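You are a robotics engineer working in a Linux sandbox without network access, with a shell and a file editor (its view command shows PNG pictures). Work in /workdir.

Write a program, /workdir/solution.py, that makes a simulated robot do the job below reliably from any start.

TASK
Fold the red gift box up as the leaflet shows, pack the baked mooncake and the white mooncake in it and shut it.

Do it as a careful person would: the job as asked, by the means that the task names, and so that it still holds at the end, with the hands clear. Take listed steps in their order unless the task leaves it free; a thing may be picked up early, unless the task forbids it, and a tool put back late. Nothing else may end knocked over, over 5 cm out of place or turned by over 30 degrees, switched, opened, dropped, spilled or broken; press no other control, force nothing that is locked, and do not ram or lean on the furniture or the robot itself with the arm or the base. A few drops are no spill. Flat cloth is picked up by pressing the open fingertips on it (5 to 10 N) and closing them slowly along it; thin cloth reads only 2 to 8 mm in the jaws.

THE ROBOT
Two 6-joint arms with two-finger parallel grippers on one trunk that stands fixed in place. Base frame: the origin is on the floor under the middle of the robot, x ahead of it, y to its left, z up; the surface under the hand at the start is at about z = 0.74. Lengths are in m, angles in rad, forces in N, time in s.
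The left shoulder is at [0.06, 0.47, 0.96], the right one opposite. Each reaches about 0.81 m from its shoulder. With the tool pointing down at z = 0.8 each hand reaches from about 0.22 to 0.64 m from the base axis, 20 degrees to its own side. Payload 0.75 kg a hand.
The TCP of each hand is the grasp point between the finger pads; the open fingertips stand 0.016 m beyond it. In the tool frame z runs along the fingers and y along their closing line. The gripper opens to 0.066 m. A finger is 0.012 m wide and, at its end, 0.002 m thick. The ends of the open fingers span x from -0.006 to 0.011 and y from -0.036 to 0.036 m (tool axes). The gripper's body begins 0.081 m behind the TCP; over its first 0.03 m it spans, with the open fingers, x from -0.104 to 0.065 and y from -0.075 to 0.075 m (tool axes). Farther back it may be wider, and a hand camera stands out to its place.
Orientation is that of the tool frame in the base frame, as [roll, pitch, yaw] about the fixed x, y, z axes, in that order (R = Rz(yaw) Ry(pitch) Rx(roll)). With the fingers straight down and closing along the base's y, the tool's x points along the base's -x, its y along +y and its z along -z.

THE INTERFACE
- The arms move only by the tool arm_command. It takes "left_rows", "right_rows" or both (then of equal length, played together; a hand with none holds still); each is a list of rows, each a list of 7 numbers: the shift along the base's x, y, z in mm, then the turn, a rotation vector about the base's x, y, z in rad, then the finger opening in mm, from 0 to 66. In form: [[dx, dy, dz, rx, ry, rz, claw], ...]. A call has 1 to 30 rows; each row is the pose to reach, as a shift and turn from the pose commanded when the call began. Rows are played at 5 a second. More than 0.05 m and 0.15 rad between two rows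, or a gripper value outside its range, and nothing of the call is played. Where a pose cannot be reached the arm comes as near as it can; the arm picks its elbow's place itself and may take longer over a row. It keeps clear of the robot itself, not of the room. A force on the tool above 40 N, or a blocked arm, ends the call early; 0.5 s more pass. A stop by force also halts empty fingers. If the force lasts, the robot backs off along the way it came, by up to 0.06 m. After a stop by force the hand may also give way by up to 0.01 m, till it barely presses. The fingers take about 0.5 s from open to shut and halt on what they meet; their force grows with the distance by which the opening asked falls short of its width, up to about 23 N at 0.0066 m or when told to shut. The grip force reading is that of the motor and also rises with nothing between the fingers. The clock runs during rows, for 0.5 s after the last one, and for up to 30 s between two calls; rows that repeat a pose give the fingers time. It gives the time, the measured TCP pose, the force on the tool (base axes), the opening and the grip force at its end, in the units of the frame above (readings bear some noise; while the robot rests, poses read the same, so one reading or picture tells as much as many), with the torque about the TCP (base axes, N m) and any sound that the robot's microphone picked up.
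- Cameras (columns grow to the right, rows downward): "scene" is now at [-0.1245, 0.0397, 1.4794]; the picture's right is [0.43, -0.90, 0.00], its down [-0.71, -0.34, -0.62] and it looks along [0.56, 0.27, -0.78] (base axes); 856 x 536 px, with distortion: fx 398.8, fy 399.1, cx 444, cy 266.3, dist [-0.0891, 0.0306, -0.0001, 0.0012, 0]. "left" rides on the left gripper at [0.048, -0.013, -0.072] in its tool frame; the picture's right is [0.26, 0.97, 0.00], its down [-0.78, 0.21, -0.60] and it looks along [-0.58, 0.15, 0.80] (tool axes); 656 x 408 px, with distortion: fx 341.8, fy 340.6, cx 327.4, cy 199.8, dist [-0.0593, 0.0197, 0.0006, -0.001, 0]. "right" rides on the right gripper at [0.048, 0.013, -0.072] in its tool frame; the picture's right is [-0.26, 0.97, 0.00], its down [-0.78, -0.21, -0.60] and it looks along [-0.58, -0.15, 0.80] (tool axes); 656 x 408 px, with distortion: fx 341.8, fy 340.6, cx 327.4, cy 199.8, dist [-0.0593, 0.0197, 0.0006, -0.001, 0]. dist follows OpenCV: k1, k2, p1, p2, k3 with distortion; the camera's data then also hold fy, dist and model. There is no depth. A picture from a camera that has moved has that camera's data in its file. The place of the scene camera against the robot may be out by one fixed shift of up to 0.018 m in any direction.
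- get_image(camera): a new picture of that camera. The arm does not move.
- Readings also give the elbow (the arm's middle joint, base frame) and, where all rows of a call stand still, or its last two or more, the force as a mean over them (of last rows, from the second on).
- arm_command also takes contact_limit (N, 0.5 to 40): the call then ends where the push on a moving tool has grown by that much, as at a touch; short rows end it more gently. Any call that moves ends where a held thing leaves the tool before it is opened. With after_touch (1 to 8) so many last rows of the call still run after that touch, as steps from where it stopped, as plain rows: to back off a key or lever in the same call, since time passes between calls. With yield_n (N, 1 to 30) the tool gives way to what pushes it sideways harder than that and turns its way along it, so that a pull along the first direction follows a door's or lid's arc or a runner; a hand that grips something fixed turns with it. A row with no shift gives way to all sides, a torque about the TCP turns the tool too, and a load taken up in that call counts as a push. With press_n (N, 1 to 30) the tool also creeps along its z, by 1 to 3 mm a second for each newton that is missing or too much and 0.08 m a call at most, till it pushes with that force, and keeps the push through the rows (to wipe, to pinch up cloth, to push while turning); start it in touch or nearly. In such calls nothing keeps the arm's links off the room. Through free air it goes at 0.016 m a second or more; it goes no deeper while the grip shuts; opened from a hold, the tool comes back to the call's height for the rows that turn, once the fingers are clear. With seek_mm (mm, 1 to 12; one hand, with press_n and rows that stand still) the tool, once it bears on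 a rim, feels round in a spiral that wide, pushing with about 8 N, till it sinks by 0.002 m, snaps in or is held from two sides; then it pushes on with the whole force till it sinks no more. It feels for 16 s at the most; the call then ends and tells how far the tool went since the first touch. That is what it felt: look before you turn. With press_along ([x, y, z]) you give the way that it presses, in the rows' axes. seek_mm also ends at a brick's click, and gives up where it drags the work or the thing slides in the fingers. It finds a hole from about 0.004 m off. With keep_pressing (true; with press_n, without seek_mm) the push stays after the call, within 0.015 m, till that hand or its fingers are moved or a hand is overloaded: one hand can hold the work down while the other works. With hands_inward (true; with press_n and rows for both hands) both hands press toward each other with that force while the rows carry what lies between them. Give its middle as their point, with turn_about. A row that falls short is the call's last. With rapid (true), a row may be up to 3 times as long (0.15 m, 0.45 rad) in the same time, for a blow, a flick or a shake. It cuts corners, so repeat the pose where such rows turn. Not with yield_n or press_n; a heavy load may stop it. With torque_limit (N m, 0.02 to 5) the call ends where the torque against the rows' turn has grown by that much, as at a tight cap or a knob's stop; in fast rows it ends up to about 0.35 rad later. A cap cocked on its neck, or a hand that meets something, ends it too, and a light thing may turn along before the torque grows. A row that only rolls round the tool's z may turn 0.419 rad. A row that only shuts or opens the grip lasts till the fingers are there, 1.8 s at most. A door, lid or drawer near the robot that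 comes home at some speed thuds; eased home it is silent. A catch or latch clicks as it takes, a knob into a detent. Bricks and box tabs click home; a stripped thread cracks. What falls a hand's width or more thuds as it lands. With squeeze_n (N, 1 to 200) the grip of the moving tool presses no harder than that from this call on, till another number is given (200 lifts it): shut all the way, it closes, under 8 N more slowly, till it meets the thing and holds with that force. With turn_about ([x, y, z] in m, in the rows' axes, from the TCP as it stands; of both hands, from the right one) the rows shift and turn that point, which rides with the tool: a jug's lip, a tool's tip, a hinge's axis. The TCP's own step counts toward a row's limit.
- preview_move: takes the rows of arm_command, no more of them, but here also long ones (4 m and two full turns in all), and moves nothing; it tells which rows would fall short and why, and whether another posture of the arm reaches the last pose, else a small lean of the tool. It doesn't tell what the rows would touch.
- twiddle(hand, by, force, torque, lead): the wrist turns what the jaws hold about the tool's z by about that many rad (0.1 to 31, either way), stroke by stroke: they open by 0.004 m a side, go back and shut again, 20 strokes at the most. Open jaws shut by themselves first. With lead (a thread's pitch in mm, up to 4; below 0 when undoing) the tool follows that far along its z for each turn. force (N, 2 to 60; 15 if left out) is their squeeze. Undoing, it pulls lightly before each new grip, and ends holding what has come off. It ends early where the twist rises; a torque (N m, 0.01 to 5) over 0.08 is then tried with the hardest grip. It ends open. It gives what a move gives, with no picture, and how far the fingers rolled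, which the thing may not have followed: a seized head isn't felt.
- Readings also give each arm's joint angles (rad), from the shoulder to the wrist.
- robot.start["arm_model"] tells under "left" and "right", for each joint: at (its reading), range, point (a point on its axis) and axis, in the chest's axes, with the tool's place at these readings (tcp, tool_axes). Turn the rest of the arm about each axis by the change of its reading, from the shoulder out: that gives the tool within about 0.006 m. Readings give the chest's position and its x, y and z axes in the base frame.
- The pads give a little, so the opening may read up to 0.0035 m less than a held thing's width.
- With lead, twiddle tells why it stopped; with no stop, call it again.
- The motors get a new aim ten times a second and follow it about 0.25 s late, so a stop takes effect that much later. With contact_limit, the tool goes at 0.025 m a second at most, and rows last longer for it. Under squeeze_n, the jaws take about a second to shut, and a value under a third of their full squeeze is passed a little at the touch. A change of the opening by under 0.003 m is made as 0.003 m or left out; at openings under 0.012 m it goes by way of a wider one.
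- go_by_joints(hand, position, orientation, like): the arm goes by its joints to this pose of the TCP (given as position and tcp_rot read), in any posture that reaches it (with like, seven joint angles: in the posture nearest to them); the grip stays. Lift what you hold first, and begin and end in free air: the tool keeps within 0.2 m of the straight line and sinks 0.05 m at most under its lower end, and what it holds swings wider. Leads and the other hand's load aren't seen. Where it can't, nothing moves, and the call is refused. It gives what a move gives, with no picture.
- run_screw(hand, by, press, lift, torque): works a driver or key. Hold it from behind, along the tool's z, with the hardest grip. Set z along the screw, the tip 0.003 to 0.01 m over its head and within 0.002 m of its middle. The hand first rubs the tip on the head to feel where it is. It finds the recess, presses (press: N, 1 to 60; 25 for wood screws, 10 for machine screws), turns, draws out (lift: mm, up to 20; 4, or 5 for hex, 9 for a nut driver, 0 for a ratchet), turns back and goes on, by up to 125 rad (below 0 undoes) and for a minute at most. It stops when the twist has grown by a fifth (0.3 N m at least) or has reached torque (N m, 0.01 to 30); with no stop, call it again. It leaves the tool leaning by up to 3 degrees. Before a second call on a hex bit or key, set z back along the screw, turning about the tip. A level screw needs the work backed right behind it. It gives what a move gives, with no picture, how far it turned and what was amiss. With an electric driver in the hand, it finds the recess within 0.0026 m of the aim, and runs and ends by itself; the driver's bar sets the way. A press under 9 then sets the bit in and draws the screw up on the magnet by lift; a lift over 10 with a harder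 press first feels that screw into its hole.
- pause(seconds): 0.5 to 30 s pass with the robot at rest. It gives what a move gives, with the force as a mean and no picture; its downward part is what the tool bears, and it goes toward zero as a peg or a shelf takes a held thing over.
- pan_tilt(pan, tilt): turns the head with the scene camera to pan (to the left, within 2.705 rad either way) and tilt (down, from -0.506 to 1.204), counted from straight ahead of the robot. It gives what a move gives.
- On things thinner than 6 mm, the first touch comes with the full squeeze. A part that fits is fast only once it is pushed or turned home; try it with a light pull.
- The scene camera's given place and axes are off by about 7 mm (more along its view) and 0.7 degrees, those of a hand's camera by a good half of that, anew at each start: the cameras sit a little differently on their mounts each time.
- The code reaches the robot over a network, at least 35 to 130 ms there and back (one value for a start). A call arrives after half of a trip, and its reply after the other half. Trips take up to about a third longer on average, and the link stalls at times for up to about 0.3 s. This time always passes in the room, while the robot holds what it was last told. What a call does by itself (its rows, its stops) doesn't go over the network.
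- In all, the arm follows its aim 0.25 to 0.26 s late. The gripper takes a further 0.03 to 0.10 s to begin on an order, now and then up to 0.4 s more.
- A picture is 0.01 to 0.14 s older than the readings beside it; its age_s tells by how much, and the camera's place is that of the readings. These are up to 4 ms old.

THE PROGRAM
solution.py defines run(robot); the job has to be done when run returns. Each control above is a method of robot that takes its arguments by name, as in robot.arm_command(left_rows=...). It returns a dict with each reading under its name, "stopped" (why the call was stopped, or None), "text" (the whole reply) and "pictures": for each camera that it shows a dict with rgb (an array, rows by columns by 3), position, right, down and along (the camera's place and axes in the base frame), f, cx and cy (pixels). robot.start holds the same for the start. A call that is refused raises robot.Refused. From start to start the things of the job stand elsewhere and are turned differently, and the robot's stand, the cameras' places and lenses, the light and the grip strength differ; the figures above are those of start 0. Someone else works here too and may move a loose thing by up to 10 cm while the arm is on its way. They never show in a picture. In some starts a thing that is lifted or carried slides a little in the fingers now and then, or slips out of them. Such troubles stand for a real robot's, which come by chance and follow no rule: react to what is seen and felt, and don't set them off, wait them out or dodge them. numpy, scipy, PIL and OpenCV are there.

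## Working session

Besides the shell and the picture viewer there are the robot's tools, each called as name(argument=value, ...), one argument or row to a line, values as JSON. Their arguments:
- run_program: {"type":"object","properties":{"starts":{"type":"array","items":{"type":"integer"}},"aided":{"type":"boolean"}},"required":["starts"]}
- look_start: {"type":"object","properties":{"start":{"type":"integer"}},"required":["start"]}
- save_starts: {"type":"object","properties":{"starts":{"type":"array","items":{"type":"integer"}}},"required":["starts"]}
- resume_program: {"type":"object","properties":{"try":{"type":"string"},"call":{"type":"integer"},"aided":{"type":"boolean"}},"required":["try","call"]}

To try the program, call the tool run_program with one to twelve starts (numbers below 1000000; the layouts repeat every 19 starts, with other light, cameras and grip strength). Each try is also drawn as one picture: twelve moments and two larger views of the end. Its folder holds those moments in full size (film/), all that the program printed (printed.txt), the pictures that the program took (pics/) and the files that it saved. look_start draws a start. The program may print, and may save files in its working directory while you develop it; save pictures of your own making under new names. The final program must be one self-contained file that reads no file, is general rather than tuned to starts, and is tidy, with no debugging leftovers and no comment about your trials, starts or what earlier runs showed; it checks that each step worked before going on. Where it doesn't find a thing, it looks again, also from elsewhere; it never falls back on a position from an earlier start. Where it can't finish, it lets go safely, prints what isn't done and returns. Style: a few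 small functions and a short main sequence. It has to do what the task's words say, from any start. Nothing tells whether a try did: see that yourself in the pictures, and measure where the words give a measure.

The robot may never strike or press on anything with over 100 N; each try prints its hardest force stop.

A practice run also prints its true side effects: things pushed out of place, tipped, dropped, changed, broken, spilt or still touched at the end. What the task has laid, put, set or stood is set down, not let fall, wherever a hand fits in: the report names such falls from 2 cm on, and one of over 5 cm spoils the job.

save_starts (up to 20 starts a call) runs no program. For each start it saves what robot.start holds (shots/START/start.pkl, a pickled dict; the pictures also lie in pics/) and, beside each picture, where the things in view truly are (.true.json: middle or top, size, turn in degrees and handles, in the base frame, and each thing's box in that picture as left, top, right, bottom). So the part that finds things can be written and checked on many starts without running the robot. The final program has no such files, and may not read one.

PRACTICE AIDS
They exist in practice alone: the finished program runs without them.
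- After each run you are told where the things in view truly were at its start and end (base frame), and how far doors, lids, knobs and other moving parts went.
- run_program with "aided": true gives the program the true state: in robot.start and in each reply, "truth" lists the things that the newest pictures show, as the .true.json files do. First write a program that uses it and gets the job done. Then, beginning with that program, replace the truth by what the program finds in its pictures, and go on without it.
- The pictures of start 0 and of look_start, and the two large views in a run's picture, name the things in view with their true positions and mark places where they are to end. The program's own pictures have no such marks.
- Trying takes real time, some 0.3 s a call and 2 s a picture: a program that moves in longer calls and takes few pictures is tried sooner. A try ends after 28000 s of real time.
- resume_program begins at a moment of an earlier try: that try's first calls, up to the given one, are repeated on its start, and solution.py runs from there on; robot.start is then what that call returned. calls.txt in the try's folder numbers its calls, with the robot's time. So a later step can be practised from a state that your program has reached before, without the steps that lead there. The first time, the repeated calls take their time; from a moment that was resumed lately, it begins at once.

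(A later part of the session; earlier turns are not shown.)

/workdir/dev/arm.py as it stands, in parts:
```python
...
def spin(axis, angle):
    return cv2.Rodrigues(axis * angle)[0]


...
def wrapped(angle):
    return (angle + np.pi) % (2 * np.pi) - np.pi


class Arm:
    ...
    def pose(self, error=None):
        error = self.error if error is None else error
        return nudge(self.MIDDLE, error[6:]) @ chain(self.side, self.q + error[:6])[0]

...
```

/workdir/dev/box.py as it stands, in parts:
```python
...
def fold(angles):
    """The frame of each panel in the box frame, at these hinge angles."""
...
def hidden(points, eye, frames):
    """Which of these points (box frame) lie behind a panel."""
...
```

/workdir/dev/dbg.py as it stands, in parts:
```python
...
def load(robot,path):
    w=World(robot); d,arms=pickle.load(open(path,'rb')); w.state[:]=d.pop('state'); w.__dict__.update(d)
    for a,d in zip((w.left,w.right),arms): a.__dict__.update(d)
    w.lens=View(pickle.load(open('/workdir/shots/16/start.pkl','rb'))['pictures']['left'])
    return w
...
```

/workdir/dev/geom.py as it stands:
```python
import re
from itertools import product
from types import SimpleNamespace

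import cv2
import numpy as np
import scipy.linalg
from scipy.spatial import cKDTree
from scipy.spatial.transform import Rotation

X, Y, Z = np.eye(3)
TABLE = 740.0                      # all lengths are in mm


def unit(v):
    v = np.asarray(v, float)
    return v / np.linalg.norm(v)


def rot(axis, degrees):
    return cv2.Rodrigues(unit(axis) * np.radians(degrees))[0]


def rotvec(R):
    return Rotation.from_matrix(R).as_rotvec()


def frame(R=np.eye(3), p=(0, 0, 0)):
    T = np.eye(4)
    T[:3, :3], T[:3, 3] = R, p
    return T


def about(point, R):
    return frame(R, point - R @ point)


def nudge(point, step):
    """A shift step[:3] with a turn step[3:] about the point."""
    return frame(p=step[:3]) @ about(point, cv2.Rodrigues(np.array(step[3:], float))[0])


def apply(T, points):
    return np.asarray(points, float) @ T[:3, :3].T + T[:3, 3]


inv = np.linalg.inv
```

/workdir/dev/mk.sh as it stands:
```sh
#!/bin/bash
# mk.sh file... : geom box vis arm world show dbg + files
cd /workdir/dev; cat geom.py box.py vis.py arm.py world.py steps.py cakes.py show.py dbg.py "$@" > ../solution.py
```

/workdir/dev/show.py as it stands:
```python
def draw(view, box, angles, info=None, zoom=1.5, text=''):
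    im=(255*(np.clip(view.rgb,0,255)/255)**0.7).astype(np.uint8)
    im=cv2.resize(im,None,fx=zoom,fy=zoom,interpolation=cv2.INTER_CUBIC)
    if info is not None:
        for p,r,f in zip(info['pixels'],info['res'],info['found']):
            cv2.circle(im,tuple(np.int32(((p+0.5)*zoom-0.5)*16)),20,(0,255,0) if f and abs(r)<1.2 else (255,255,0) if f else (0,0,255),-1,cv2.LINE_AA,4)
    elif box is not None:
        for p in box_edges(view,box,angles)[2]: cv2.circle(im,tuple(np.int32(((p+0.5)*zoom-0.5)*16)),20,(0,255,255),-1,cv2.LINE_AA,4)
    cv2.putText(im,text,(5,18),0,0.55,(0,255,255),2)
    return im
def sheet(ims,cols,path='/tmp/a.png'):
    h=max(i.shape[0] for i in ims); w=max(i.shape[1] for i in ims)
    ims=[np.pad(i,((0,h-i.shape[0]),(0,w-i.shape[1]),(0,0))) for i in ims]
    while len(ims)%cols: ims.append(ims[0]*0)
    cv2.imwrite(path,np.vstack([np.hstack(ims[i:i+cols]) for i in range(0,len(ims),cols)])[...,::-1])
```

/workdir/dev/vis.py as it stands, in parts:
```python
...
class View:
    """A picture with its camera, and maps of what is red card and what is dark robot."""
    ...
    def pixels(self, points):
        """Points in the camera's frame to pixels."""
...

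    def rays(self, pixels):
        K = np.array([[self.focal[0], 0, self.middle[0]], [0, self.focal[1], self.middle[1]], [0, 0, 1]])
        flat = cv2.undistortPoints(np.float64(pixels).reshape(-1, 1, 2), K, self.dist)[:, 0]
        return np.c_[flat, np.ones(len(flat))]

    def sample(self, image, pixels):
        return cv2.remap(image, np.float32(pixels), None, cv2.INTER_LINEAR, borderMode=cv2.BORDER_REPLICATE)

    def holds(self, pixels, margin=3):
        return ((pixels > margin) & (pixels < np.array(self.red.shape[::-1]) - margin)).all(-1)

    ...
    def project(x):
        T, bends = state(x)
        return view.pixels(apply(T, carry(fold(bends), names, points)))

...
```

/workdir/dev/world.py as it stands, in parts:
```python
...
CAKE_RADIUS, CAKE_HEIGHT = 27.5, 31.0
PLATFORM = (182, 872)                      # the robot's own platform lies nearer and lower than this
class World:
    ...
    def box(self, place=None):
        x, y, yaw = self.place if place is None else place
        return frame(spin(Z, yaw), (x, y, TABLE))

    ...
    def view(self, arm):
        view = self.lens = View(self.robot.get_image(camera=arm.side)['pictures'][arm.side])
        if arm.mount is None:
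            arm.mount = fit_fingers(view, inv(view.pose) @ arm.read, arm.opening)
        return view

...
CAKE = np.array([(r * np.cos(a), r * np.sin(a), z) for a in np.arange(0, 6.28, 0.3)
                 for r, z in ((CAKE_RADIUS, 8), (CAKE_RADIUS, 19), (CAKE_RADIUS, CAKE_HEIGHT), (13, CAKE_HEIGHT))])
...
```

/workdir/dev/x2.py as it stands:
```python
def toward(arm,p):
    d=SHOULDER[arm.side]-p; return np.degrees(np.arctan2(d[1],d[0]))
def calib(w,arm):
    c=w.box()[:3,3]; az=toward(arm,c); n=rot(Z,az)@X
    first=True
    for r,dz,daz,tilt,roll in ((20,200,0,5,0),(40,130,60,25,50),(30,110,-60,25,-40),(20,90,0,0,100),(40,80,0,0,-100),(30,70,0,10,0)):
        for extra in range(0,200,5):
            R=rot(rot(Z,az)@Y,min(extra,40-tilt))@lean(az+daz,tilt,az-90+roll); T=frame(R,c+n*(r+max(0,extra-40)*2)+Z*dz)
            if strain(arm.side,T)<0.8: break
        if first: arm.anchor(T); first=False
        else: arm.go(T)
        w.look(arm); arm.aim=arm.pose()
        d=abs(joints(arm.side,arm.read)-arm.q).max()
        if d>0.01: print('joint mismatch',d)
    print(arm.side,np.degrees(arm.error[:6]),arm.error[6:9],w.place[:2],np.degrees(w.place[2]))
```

View /tmp/layouts.png

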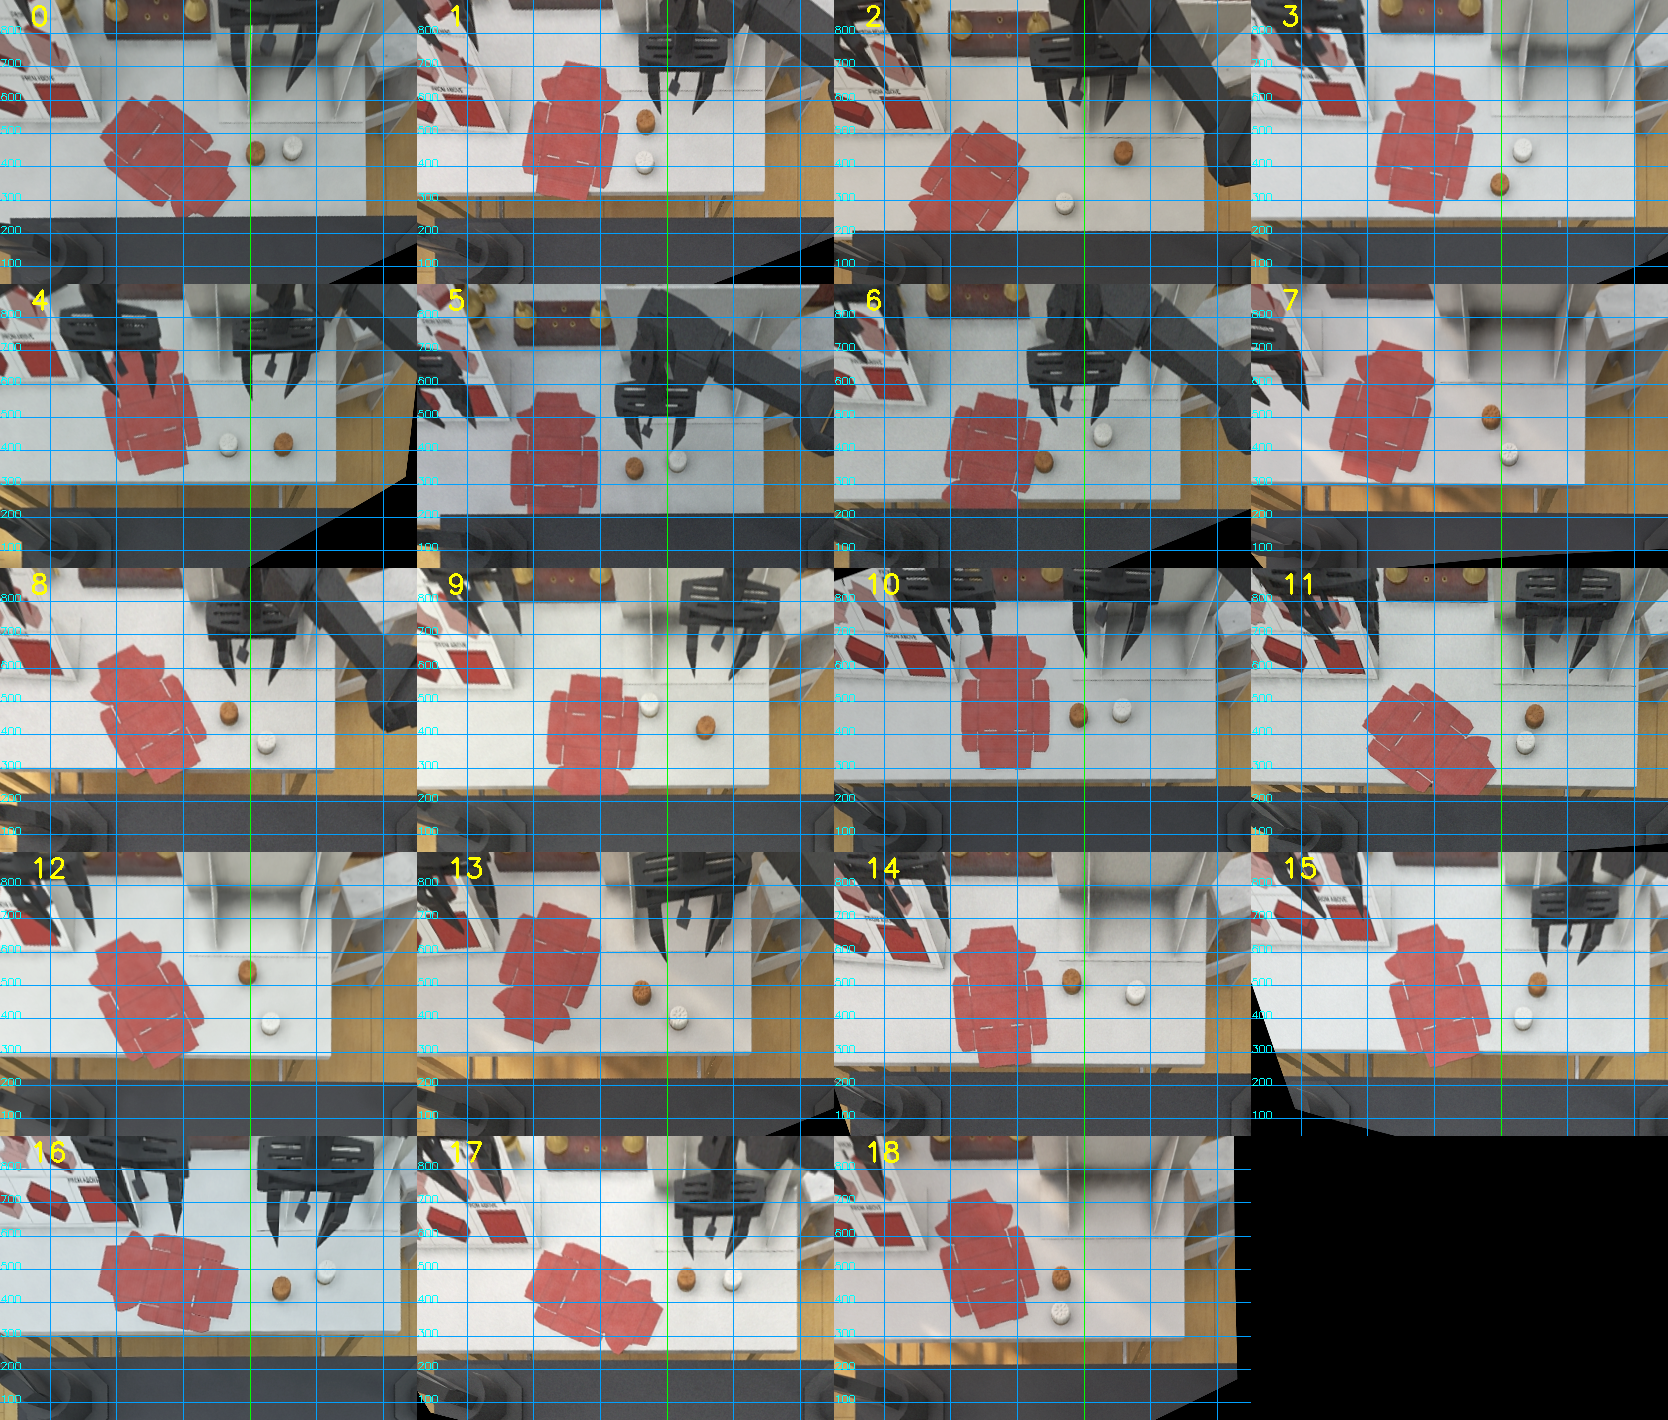

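```bash
cd /workdir; cat shots/9/pics/000_scene.true.json | head -c 1500; echo; ls runs/080*/pic*.pkl runs/073*/pic*.pkl runs/049*/pic*.pkl runs/051*/pic*.pkl; cat > /tmp/t2.py <<'E'
import pickle,sys,json,glob
exec(open('/workdir/dev/geom.py').read()+open('/workdir/dev/box.py').read()+open('/workdir/dev/vis.py').read()+open('/workdir/dev/show.py').read())
ims=[]
for s in range(19):
    st=pickle.load(open(f'/workdir/shots/{s}/start.pkl','rb')); v=View(st['pictures']['scene'])
    t=json.load(open(f'/workdir/shots/{s}/pics/000_scene.true.json'))
    t=t if isinstance(t,list) else t['things']
    for c in t:
        if 'mooncake' in c['name'] and ('white' in c['name'] or s<5):
            p=np.array(c['centre'])*1000
            xs,ys=np.meshgrid(p[0]-np.arange(-70,70,.7),p[1]-np.arange(-70,70,.7),indexing='ij')
            px=v.pixels(apply(inv(v.pose),np.stack([xs,ys,xs*0+771],-1)))
            ims.append(cv2.remap(st['pictures']['scene']['rgb'],np.float32(px),None,cv2.INTER_CUBIC))
sheet(ims,6)
ims=[pickle.load(open(f,'rb'))['rgb'] for f in sorted(glob.glob('/workdir/runs/080*/pic*.pkl'))[:6]]
sheet(ims,3,'/tmp/b.png')
E
python3 /tmp/t2.py
```

```text
{"time_s": 0.0, "things": [{"name": "red gift box", "centre": [0.409, 0.222, 0.741], "size": [0.163, 0.103, 0.003], "yaw": 85.0, "tilt": 0, "foot_top_z": [0.74, 0.743], "box": [407, 200, 493, 257]}, {"name": "baked mooncake", "centre": [0.407, -0.109, 0.755], "size": [0.055, 0.055, 0.031], "yaw": -19.0, "tilt": 0, "foot_top_z": [0.74, 0.771], "box": [585, 256, 615, 284]}, {"name": "red gift box inside", "top": [0.408, 0.222, 0.743], "size": [0.136, 0.066], "yaw": 85.0}, {"name": "white mooncake", "centre": [0.473, 0.053, 0.755], "size": [0.055, 0.055, 0.031], "yaw": 23.0, "tilt": 0, "foot_top_z": [0.74, 0.771], "box": [519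, 211, 544, 237]}, {"name": "red gift box right front ear", "centre": [0.496, 0.322, 0.741], "handles": [[0.518, 0.316, 0.741]], "moves": "turns", "axis": [-0.09, -1.0, 0.0], "pivot": [0.467, 0.325, 0.741], "now": -0.0, "shut_open": [90.0, 0.0], "box": [408, 178, 437, 200]}, {"name": "red gift box right side", "centre": [0.419, 0.329, 0.741], "moves": "turns", "axis": [1.0, -0.09, 0.0], "pivot": [0.416, 0.303, 0.741], "now": -0.0, "shut_open": [90.0, 0.0], "box": [387, 193, 427, 230]}, {"name": "red gift box right back ear", "centre": [0.342, 0.335, 0.741], "handles": [[0.32, 0.333, 0.741]], "moves": "turns", "axis": [0.09, 1.0, 0.0], "pivot": [0.371, 0.334, 0.741], "now": 0.0, "shut_open": [90.0, 0.0], "box": [378, 223, 406, 249]}, {"name": "red gift box front wall", "centre": [0.486, 0.215, 0.741], "moves": "turns", "axis": [-0.09, -1.0, 0.0], "pivot": [0.
runs/049_start16/pic001.pkl
runs/051_start16/pic001.pkl
runs/073_start16/pic005.pkl
runs/073_start16/pic006.pkl
runs/073_start16/pic007.pkl
runs/073_start16/pic008.pkl
runs/073_start16/pic009.pkl
runs/073_start16/pic010.pkl
runs/073_start16/pic011.pkl
runs/073_start16/pic012.pkl
runs/080_start16/pic003.pkl
runs/080_start16/pic004.pkl
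runs/080_start16/pic005.pkl
runs/080_start16/pic006.pkl
runs/080_start16/pic007.pkl
runs/080_start16/pic008.pkl
runs/080_start16/pic009.pkl
runs/080_start16/pic010.pkl
```

View /tmp/a.png

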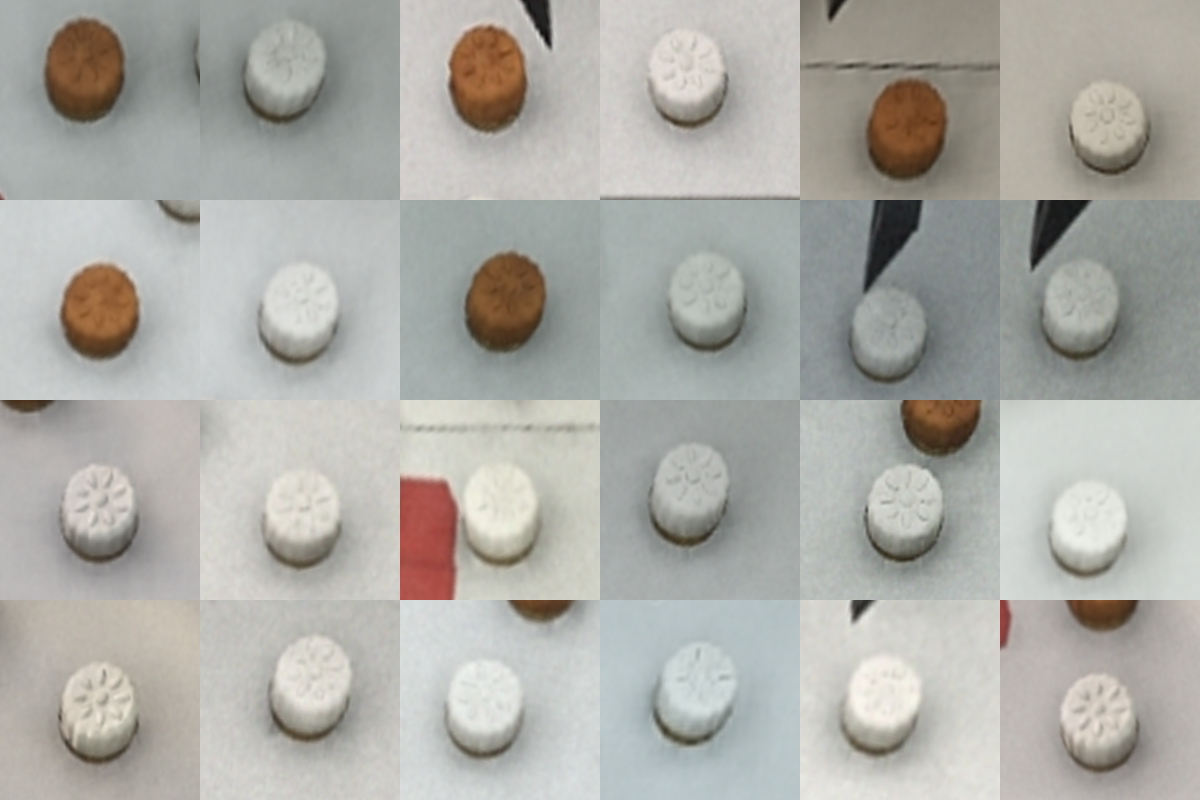

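View /tmp/b.png

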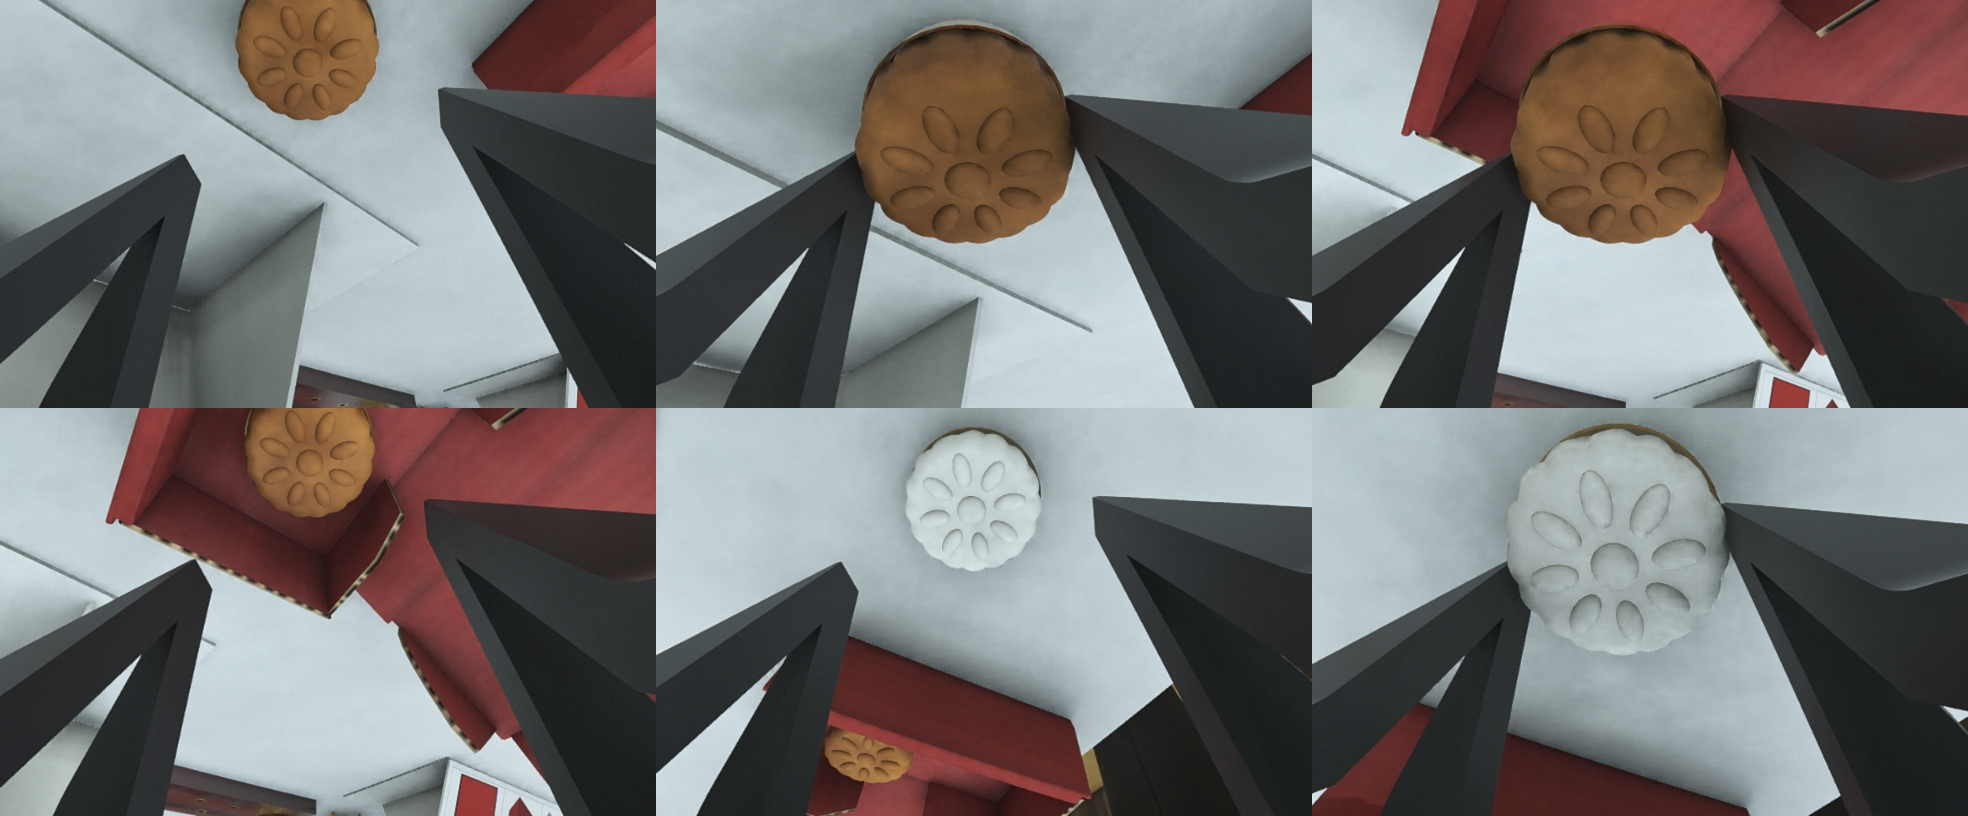

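```bash
cd /workdir/dev; cat > find.py <<'E'


def on_table(xs, ys):
    return np.stack(np.meshgrid(xs, ys, [TABLE], indexing='ij'), -1)[:, :, 0]


def redness(view, points):
    """For points in the base frame: 1 where red card shows, -1 where it does not, 0 where nothing can be told."""
    pixels = view.project(points)
    return (2 * view.sample(view.red, pixels) - 1) * (1 - view.sample(view.near_dark, pixels)) * view.holds(pixels)


def search_box(view, angles):
    """The place (x, y, yaw) at which the box, folded like this, best covers what is red; None if it fits nowhere."""
    ground, patch = on_table(np.arange(-100, 1000, 5), np.arange(-600, 850, 5)), on_table(*[np.arange(-280, 281, 5)] * 2)
    red, frames, found = np.float32(redness(view, ground)), fold(angles), []
    for yaw in np.radians(np.arange(-180, 180, 4)):
        box = frame(spin(Z, yaw), Z * TABLE)
        eye = view.pose[:3, 3] - (420, 150, 0)
        shape = np.float32(hidden(apply(inv(box), patch.reshape(-1, 3)), apply(inv(box), eye), frames).reshape(patch.shape[:2]))
        match = cv2.matchTemplate(red, 2 * shape - cv2.dilate(shape, np.ones((7, 7))), cv2.TM_CCORR) / shape.sum()
        _, score, _, (column, row) = cv2.minMaxLoc(match)
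        found.append((score, *ground[row + 56, column + 56, :2], yaw))
    print('search',['%.2f %d %d %.0f'%(a,b,c,np.degrees(d)) for a,b,c,d in (max(found),max(f for f in found if abs(wrapped(f[3]-max(found)[3]))>0.7))])
    return max(found)[1:] if max(found)[0] > 0.7 else None


def misfit(view, box, angles):
    """The share of the picture where red card should be and is not, or is and should not be."""
    rows, columns = view.red.shape
    rays = view.rays(list(product(range(6, columns, 8), range(6, rows, 8)))) @ view.pose[:3, :3].T
    eye = view.pose[:3, 3]
    points = eye + rays * ((eye[2] - TABLE) / np.maximum(-rays[:, 2:], 0.1))
    covered = hidden(apply(inv(box), points), apply(inv(box), eye), fold(angles))
    red = redness(view, points[:, None])[:, 0] * (np.linalg.norm((points - box[:3, 3])[:, :2], axis=1) < 260)
    return np.mean(np.where(covered, red < -0.9, red > 0.9))


def roundness(view, centres):
    """How well the picture shows the outline of a cake that stands at each of these places, from -1 to 1."""
    out = np.array([rot(Z, angle) @ X for angle in range(0, 360, 12)])
    eye = view.pose[:3, 3]
    foot, top = (eye + (centres[:, None] + radius * out + height * Z - eye)
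                 * ((eye[2] - TABLE) / (eye[2] - centres[:, 2] - height))[:, None, None] for radius, height in ((27.5, 1.5), (25.5, 28)))
    rim = np.where(((foot - top) * out).sum(2, keepdims=True) > 0, foot, top)
    across, along = (np.linalg.norm(view.sample(view.log, view.project(rim + step)) - view.sample(view.log, view.project(rim - step)), axis=2)
                     for step in (2 * out, 2 * np.cross(out, Z)))
    return (np.tanh((across - along) / 0.1) * view.holds(view.project(rim))).mean(1)


def search_cake(view, baked, around, reach):
    """Where the baked or the white cake stands, within this reach of a place; None if it does not show."""
    span = np.arange(-reach, reach + 1, 2.5)
    centres = around + on_table(span, span) - Z * TABLE
    pixels = view.project(centres + Z * CAKE_HEIGHT)
    r, _, b = np.moveaxis(view.sample(cv2.blur(view.log, (5, 5)), pixels), 2, 0)
    centres = centres[view.holds(pixels) & (view.sample(view.red, pixels) < 0.5) & ((r - b > 0.5) == baked)
                      & (centres[..., 0] > PLATFORM[0]) & (centres[..., 0] < 660)]
    if not len(centres):
        return None
    scores = np.concatenate([roundness(view, centres[i:i + 9000]) for i in range(0, len(centres), 9000)])
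    other=scores[np.linalg.norm(centres-centres[scores.argmax()],axis=1)>35]
    span = np.arange(-4, 4.1, 0.5)
    centres = centres[scores.argmax()] + on_table(span, span).reshape(-1, 3) - Z * TABLE
    scores = roundness(view, centres)
    print('cake',baked,'%.2f %.2f'%(scores.max(),other.max(initial=0)))
    return np.average(centres, 0, np.exp(scores * 15)) if scores.max() > 0.4 else None
E
python3 - <<'E'
import re
s=open('/workdir/dev/vis.py').read()
s=s.replace('''    def rays(self, pixels):''','''    def project(self, points):
        """Points in the base frame to pixels."""
        return self.pixels(apply(inv(self.pose), points))

    def rays(self, pixels):''')
open('/workdir/dev/vis.py','w').write(s)
E
sed -i 's/vis.py arm.py/vis.py find.py arm.py/' mk.sh; ./mk.sh x2.py
cat > /tmp/t3.py <<'E'
import pickle,sys,json,glob,time
sys.path.insert(0,'/workdir'); from solution import *
P=json.load(open('/workdir/dev/trueposes.json'))
for s in range(19):
    st=pickle.load(open(f'/workdir/shots/{s}/start.pkl','rb')); v=View(st['pictures']['scene'])
    t={c['name']:c for c in json.load(open(f'/workdir/shots/{s}/pics/000_scene.true.json'))['things']}
    t0=time.time(); b=search_box(v,{}); t1=time.time()
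    e=[search_cake(v,k,np.array([400,0,740.]),450) for k in (True,False)]
    print(s,'box',None if b is None else (np.array(b[:2])-np.array(P[s][:2])*1000,round(np.degrees(wrapped(b[2]-P[s][2])))),[None if c is None else (c-np.array(t[n+' mooncake']['centre'])*1000)[:2] for c,n in zip(e,('baked','white'))],'%.1f %.1f'%(t1-t0,time.time()-t1))
E
python3 /tmp/t3.py | paste - - - -
```

```text
search ['1.11 450 275 140', '0.96 400 215 -40']	cake True 1.00 0.52	cake False 0.84 0.50	0 box (array([35.6, 19.8]), -1) [array([33.8,  9.5]), array([31.5,  8. ])] 1.3 1.3
search ['1.19 465 290 -100', '1.00 540 275 76']	cake True 1.00 0.64	cake False 0.83 0.57	1 box (array([26.9, 12.2]), 1) [array([30.1,  9.8]), array([25.7, 10. ])] 0.9 1.2
search ['1.03 360 330 56', '0.87 300 370 -124']	cake True 1.00 0.47	cake False 0.88 0.59	2 box (array([-9.9,  0.5]), 0) [array([-8.7, -7.6]), array([-11.2,  -4.5])] 1.4 1.4
search ['1.16 435 230 -100', '0.99 510 215 76']	cake True 1.00 0.30	cake False 0.85 0.52	3 box (array([6. , 3.1]), 2) [array([ 1.8, -0.7]), array([ 1.9, -0.7])] 1.4 1.4
search ['0.93 500 295 -76', '0.78 570 315 104']	cake True 1.00 0.61	cake False 0.88 0.68	4 box (array([12.4, -2.4]), 1) [array([ 9.9, -6.4]), array([ 9.3, -4. ])] 0.9 1.1
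search ['1.03 340 340 -92', '0.87 415 335 88']	cake True 1.00 0.47	cake False 0.95 0.58	5 box (array([-12.9,   1.7]), 0) [array([-12.5,   4.6]), array([-14.2,   8.1])] 1.1 1.2
search ['0.99 405 275 80', '0.84 335 290 -100']	cake True 0.96 0.44	cake False 0.91 0.71	6 box (array([ 9.5, 14.2]), 2) [array([ 6.1, 12.1]), array([ 5.1, 12.8])] 0.9 1.3
search ['1.14 480 360 -104', '1.00 550 345 72']	cake True 1.00 0.56	cake False 0.91 0.47	7 box (array([11.4,  5.1]), 2) [array([4.7, 0.1]), array([1.1, 0.6])] 0.9 1.1
search ['1.11 430 290 -60', '0.96 495 330 120']	cake True 1.00 0.60	cake False 0.79 0.65	8 box (array([2.8, 0. ]), 2) [array([-0.4, -2.2]), array([-2.4, -1.7])] 0.9 1.1
search ['1.02 415 225 84', '0.87 345 230 -96']	cake True 1.00 0.47	cake False 0.80 0.45	9 box (array([5.8, 2.9]), -1) [array([ 3.2, -3.1]), array([2.6, 0.1])] 1.1 1.1
search ['1.11 455 240 -92', '0.95 535 235 88']	cake True 1.00 0.29	cake False 0.95 0.48	10 box (array([15.2,  7.7]), -2) [array([18.1,  4.5]), array([16.8,  5.4])] 0.9 1.2
search ['1.12 390 245 144', '0.96 345 185 -40']	cake True 1.00 0.43	cake False 0.98 0.52	11 box (array([6.6, 0.7]), 0) [array([ 2.7, -6.3]), array([ 1.3, -4.4])] 1.1 1.2
search ['1.16 425 295 -60', '1.00 490 335 120']	cake True 1.00 0.61	cake False 0.86 0.52	12 box (array([-3.8,  6.1]), 1) [array([-8.8,  6.8]), array([-9.9,  7.4])] 1.0 1.1
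search ['1.19 570 355 72', '1.02 500 380 -112']	cake True 1.00 0.64	cake False 0.88 0.52	13 box (array([1.2, 7.6]), 1) [array([2.5, 1.2]), array([2.1, 1.1])] 1.6 1.6
search ['1.11 430 255 -84', '0.95 500 260 96']	cake True 1.00 0.50	cake False 0.91 0.59	14 box (array([29.7,  2.5]), 1) [array([25.7, -5.7]), array([20.8, -9.7])] 1.2 1.4
search ['1.13 430 185 -76', '0.99 505 205 108']	cake True 1.00 0.62	cake False 0.84 0.68	15 box (array([ 8.4, 17. ]), -2) [array([7.2, 8.8]), array([ 4.6, 10.7])] 1.5 1.5
search ['1.20 460 210 -12', '1.00 475 285 168']	cake True 1.00 0.77	cake False 0.78 0.59	16 box (array([18.9,  4.5]), 0) [array([18.4, -1.9]), array([17. , -0.5])] 1.1 1.1
search ['1.19 425 255 156', '1.00 395 185 -24']	cake True 1.00 0.56	cake False 0.83 0.64	17 box (array([10. ,  9.3]), 0) [array([9.5, 8.1]), array([ 7.7, 10.7])] 0.9 1.2
search ['1.17 495 285 -72', '1.00 565 310 108']	cake True 1.00 0.67	cake False 0.93 0.46	18 box (array([-5.5,  1.4]), 2) [array([-4.1,  1.2]), array([-5.6,  1.8])] 1.0 1.1
```

```bash
cd /workdir/dev; python3 - <<'E'
s=open('find.py').read()
s=s.replace("(np.tanh((across - along) / 0.1) * view","((across ** 2 - along ** 2) / (across ** 2 + along ** 2 + 0.04 ** 2) * view")
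s=s.replace('''    pixels = view.project(centres + Z * CAKE_HEIGHT)
    r, _, b = np.moveaxis(view.sample(cv2.blur(view.log, (5, 5)), pixels), 2, 0)
    centres = centres[view.holds(pixels) & (view.sample(view.red, pixels) < 0.5) & ((r - b > 0.5) == baked)
                      & (centres[..., 0] > PLATFORM[0]) & (centres[..., 0] < 660)]
''','''    likely = (centres[..., 0] > PLATFORM[0]) & (centres[..., 0] < 660)
    for spot in product((-11, 11), (-11, 11), (CAKE_HEIGHT,)):
        pixels = view.project(centres + spot)
        r, _, b = np.moveaxis(view.sample(view.log, pixels), 2, 0)
        likely &= (view.sample(view.red, pixels) < 0.5) & (r - b > 0.5 if baked else (r - b < 0.4) & (view.sample(view.dark, pixels) < 0.5))
    centres = centres[likely]
''')
open('find.py','w').write(s)
E
./mk.sh x2.py; python3 /tmp/t3.py | paste - - - - | cut -f2,3 | paste - - -
cat > /tmp/t4.py <<'E'
import pickle,sys,json,glob,time
sys.path.insert(0,'/workdir'); from solution import *
ims=[]
for f in sorted(glob.glob('/workdir/runs/0[4578]*/pic*.pkl')):
    v=View(pickle.load(open(f,'rb'))); im=np.uint8(v.rgb)
    for k in (True,False):
        c=search_cake(v,k,v.pose[:3,3]*(1,1,0)+Z*740,200)
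        if c is not None:
            for p in v.project(c+CAKE): cv2.circle(im,tuple(np.int32(p)),2,(0,255,0) if k else (0,0,255),-1)
    print(f[14:]); ims.append(cv2.resize(im,None,fx=.5,fy=.5))
sheet(ims,5)
E
python3 /tmp/t4.py | tr '\n' ' '
```

```text
cake True 0.98 0.41	cake False 0.87 0.41	cake True 0.98 0.58	cake False 0.87 0.40	cake True 0.98 0.41	cake False 0.88 0.40
cake True 0.98 0.24	cake False 0.90 0.42	cake True 0.97 0.53	cake False 0.91 0.52	cake True 0.97 0.39	cake False 0.93 0.53
cake True 0.91 0.46	cake False 0.91 0.55	cake True 0.98 0.52	cake False 0.91 0.41	cake True 0.99 0.53	cake False 0.84 0.43
cake True 0.98 0.38	cake False 0.83 0.39	cake True 0.98 0.23	cake False 0.94 0.41	cake True 0.97 0.37	cake False 0.96 0.38
cake True 0.98 0.55	cake False 0.90 0.34	cake True 0.98 0.53	cake False 0.88 0.45	cake True 0.98 0.40	cake False 0.92 0.42
cake True 0.98 0.54	cake False 0.89 0.57	cake True 0.98 0.63	cake False 0.85 0.38	cake True 0.98 0.48	cake False 0.88 0.46
cake True 0.98 0.62	cake False 0.93 0.40		
cake True 0.59 0.06 cake False 0.38 0.25 049_start16/pic001.pkl cake True 0.55 0.07 cake False 0.37 0.29 051_start16/pic001.pkl cake True 0.63 0.03 cake False 0.34 0.31 073_start16/pic005.pkl cake True 0.81 0.00 cake False 0.37 0.30 073_start16/pic006.pkl cake True 0.59 0.45 cake False 0.37 0.28 073_start16/pic007.pkl cake True 0.59 0.04 cake False 0.25 0.22 073_start16/pic008.pkl cake True 0.52 0.00 cake False 0.90 0.30 073_start16/pic009.pkl cake False 0.62 0.33 073_start16/pic010.pkl cake True 0.52 0.42 cake False 0.63 0.45 073_start16/pic011.pkl cake True 0.56 0.42 cake False 0.95 0.23 073_start16/pic012.pkl cake False 0.23 0.19 075_start16/pic001.pkl cake True 0.65 0.04 cake False 0.34 0.31 080_start16/pic003.pkl cake True 0.81 0.00 cake False 0.33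 0.29 080_start16/pic004.pkl cake True 0.54 0.50 cake False 0.39 0.29 080_start16/pic005.pkl cake True 0.61 0.03 cake False 0.29 0.24 080_start16/pic006.pkl cake True 0.50 0.00 cake False 0.89 0.34 080_start16/pic007.pkl cake False 0.67 0.34 080_start16/pic008.pkl cake True 0.49 0.38 cake False 0.65 0.41 080_start16/pic009.pkl cake True 0.54 0.40 cake False 0.95 0.23 080_start16/pic010.pkl 
```

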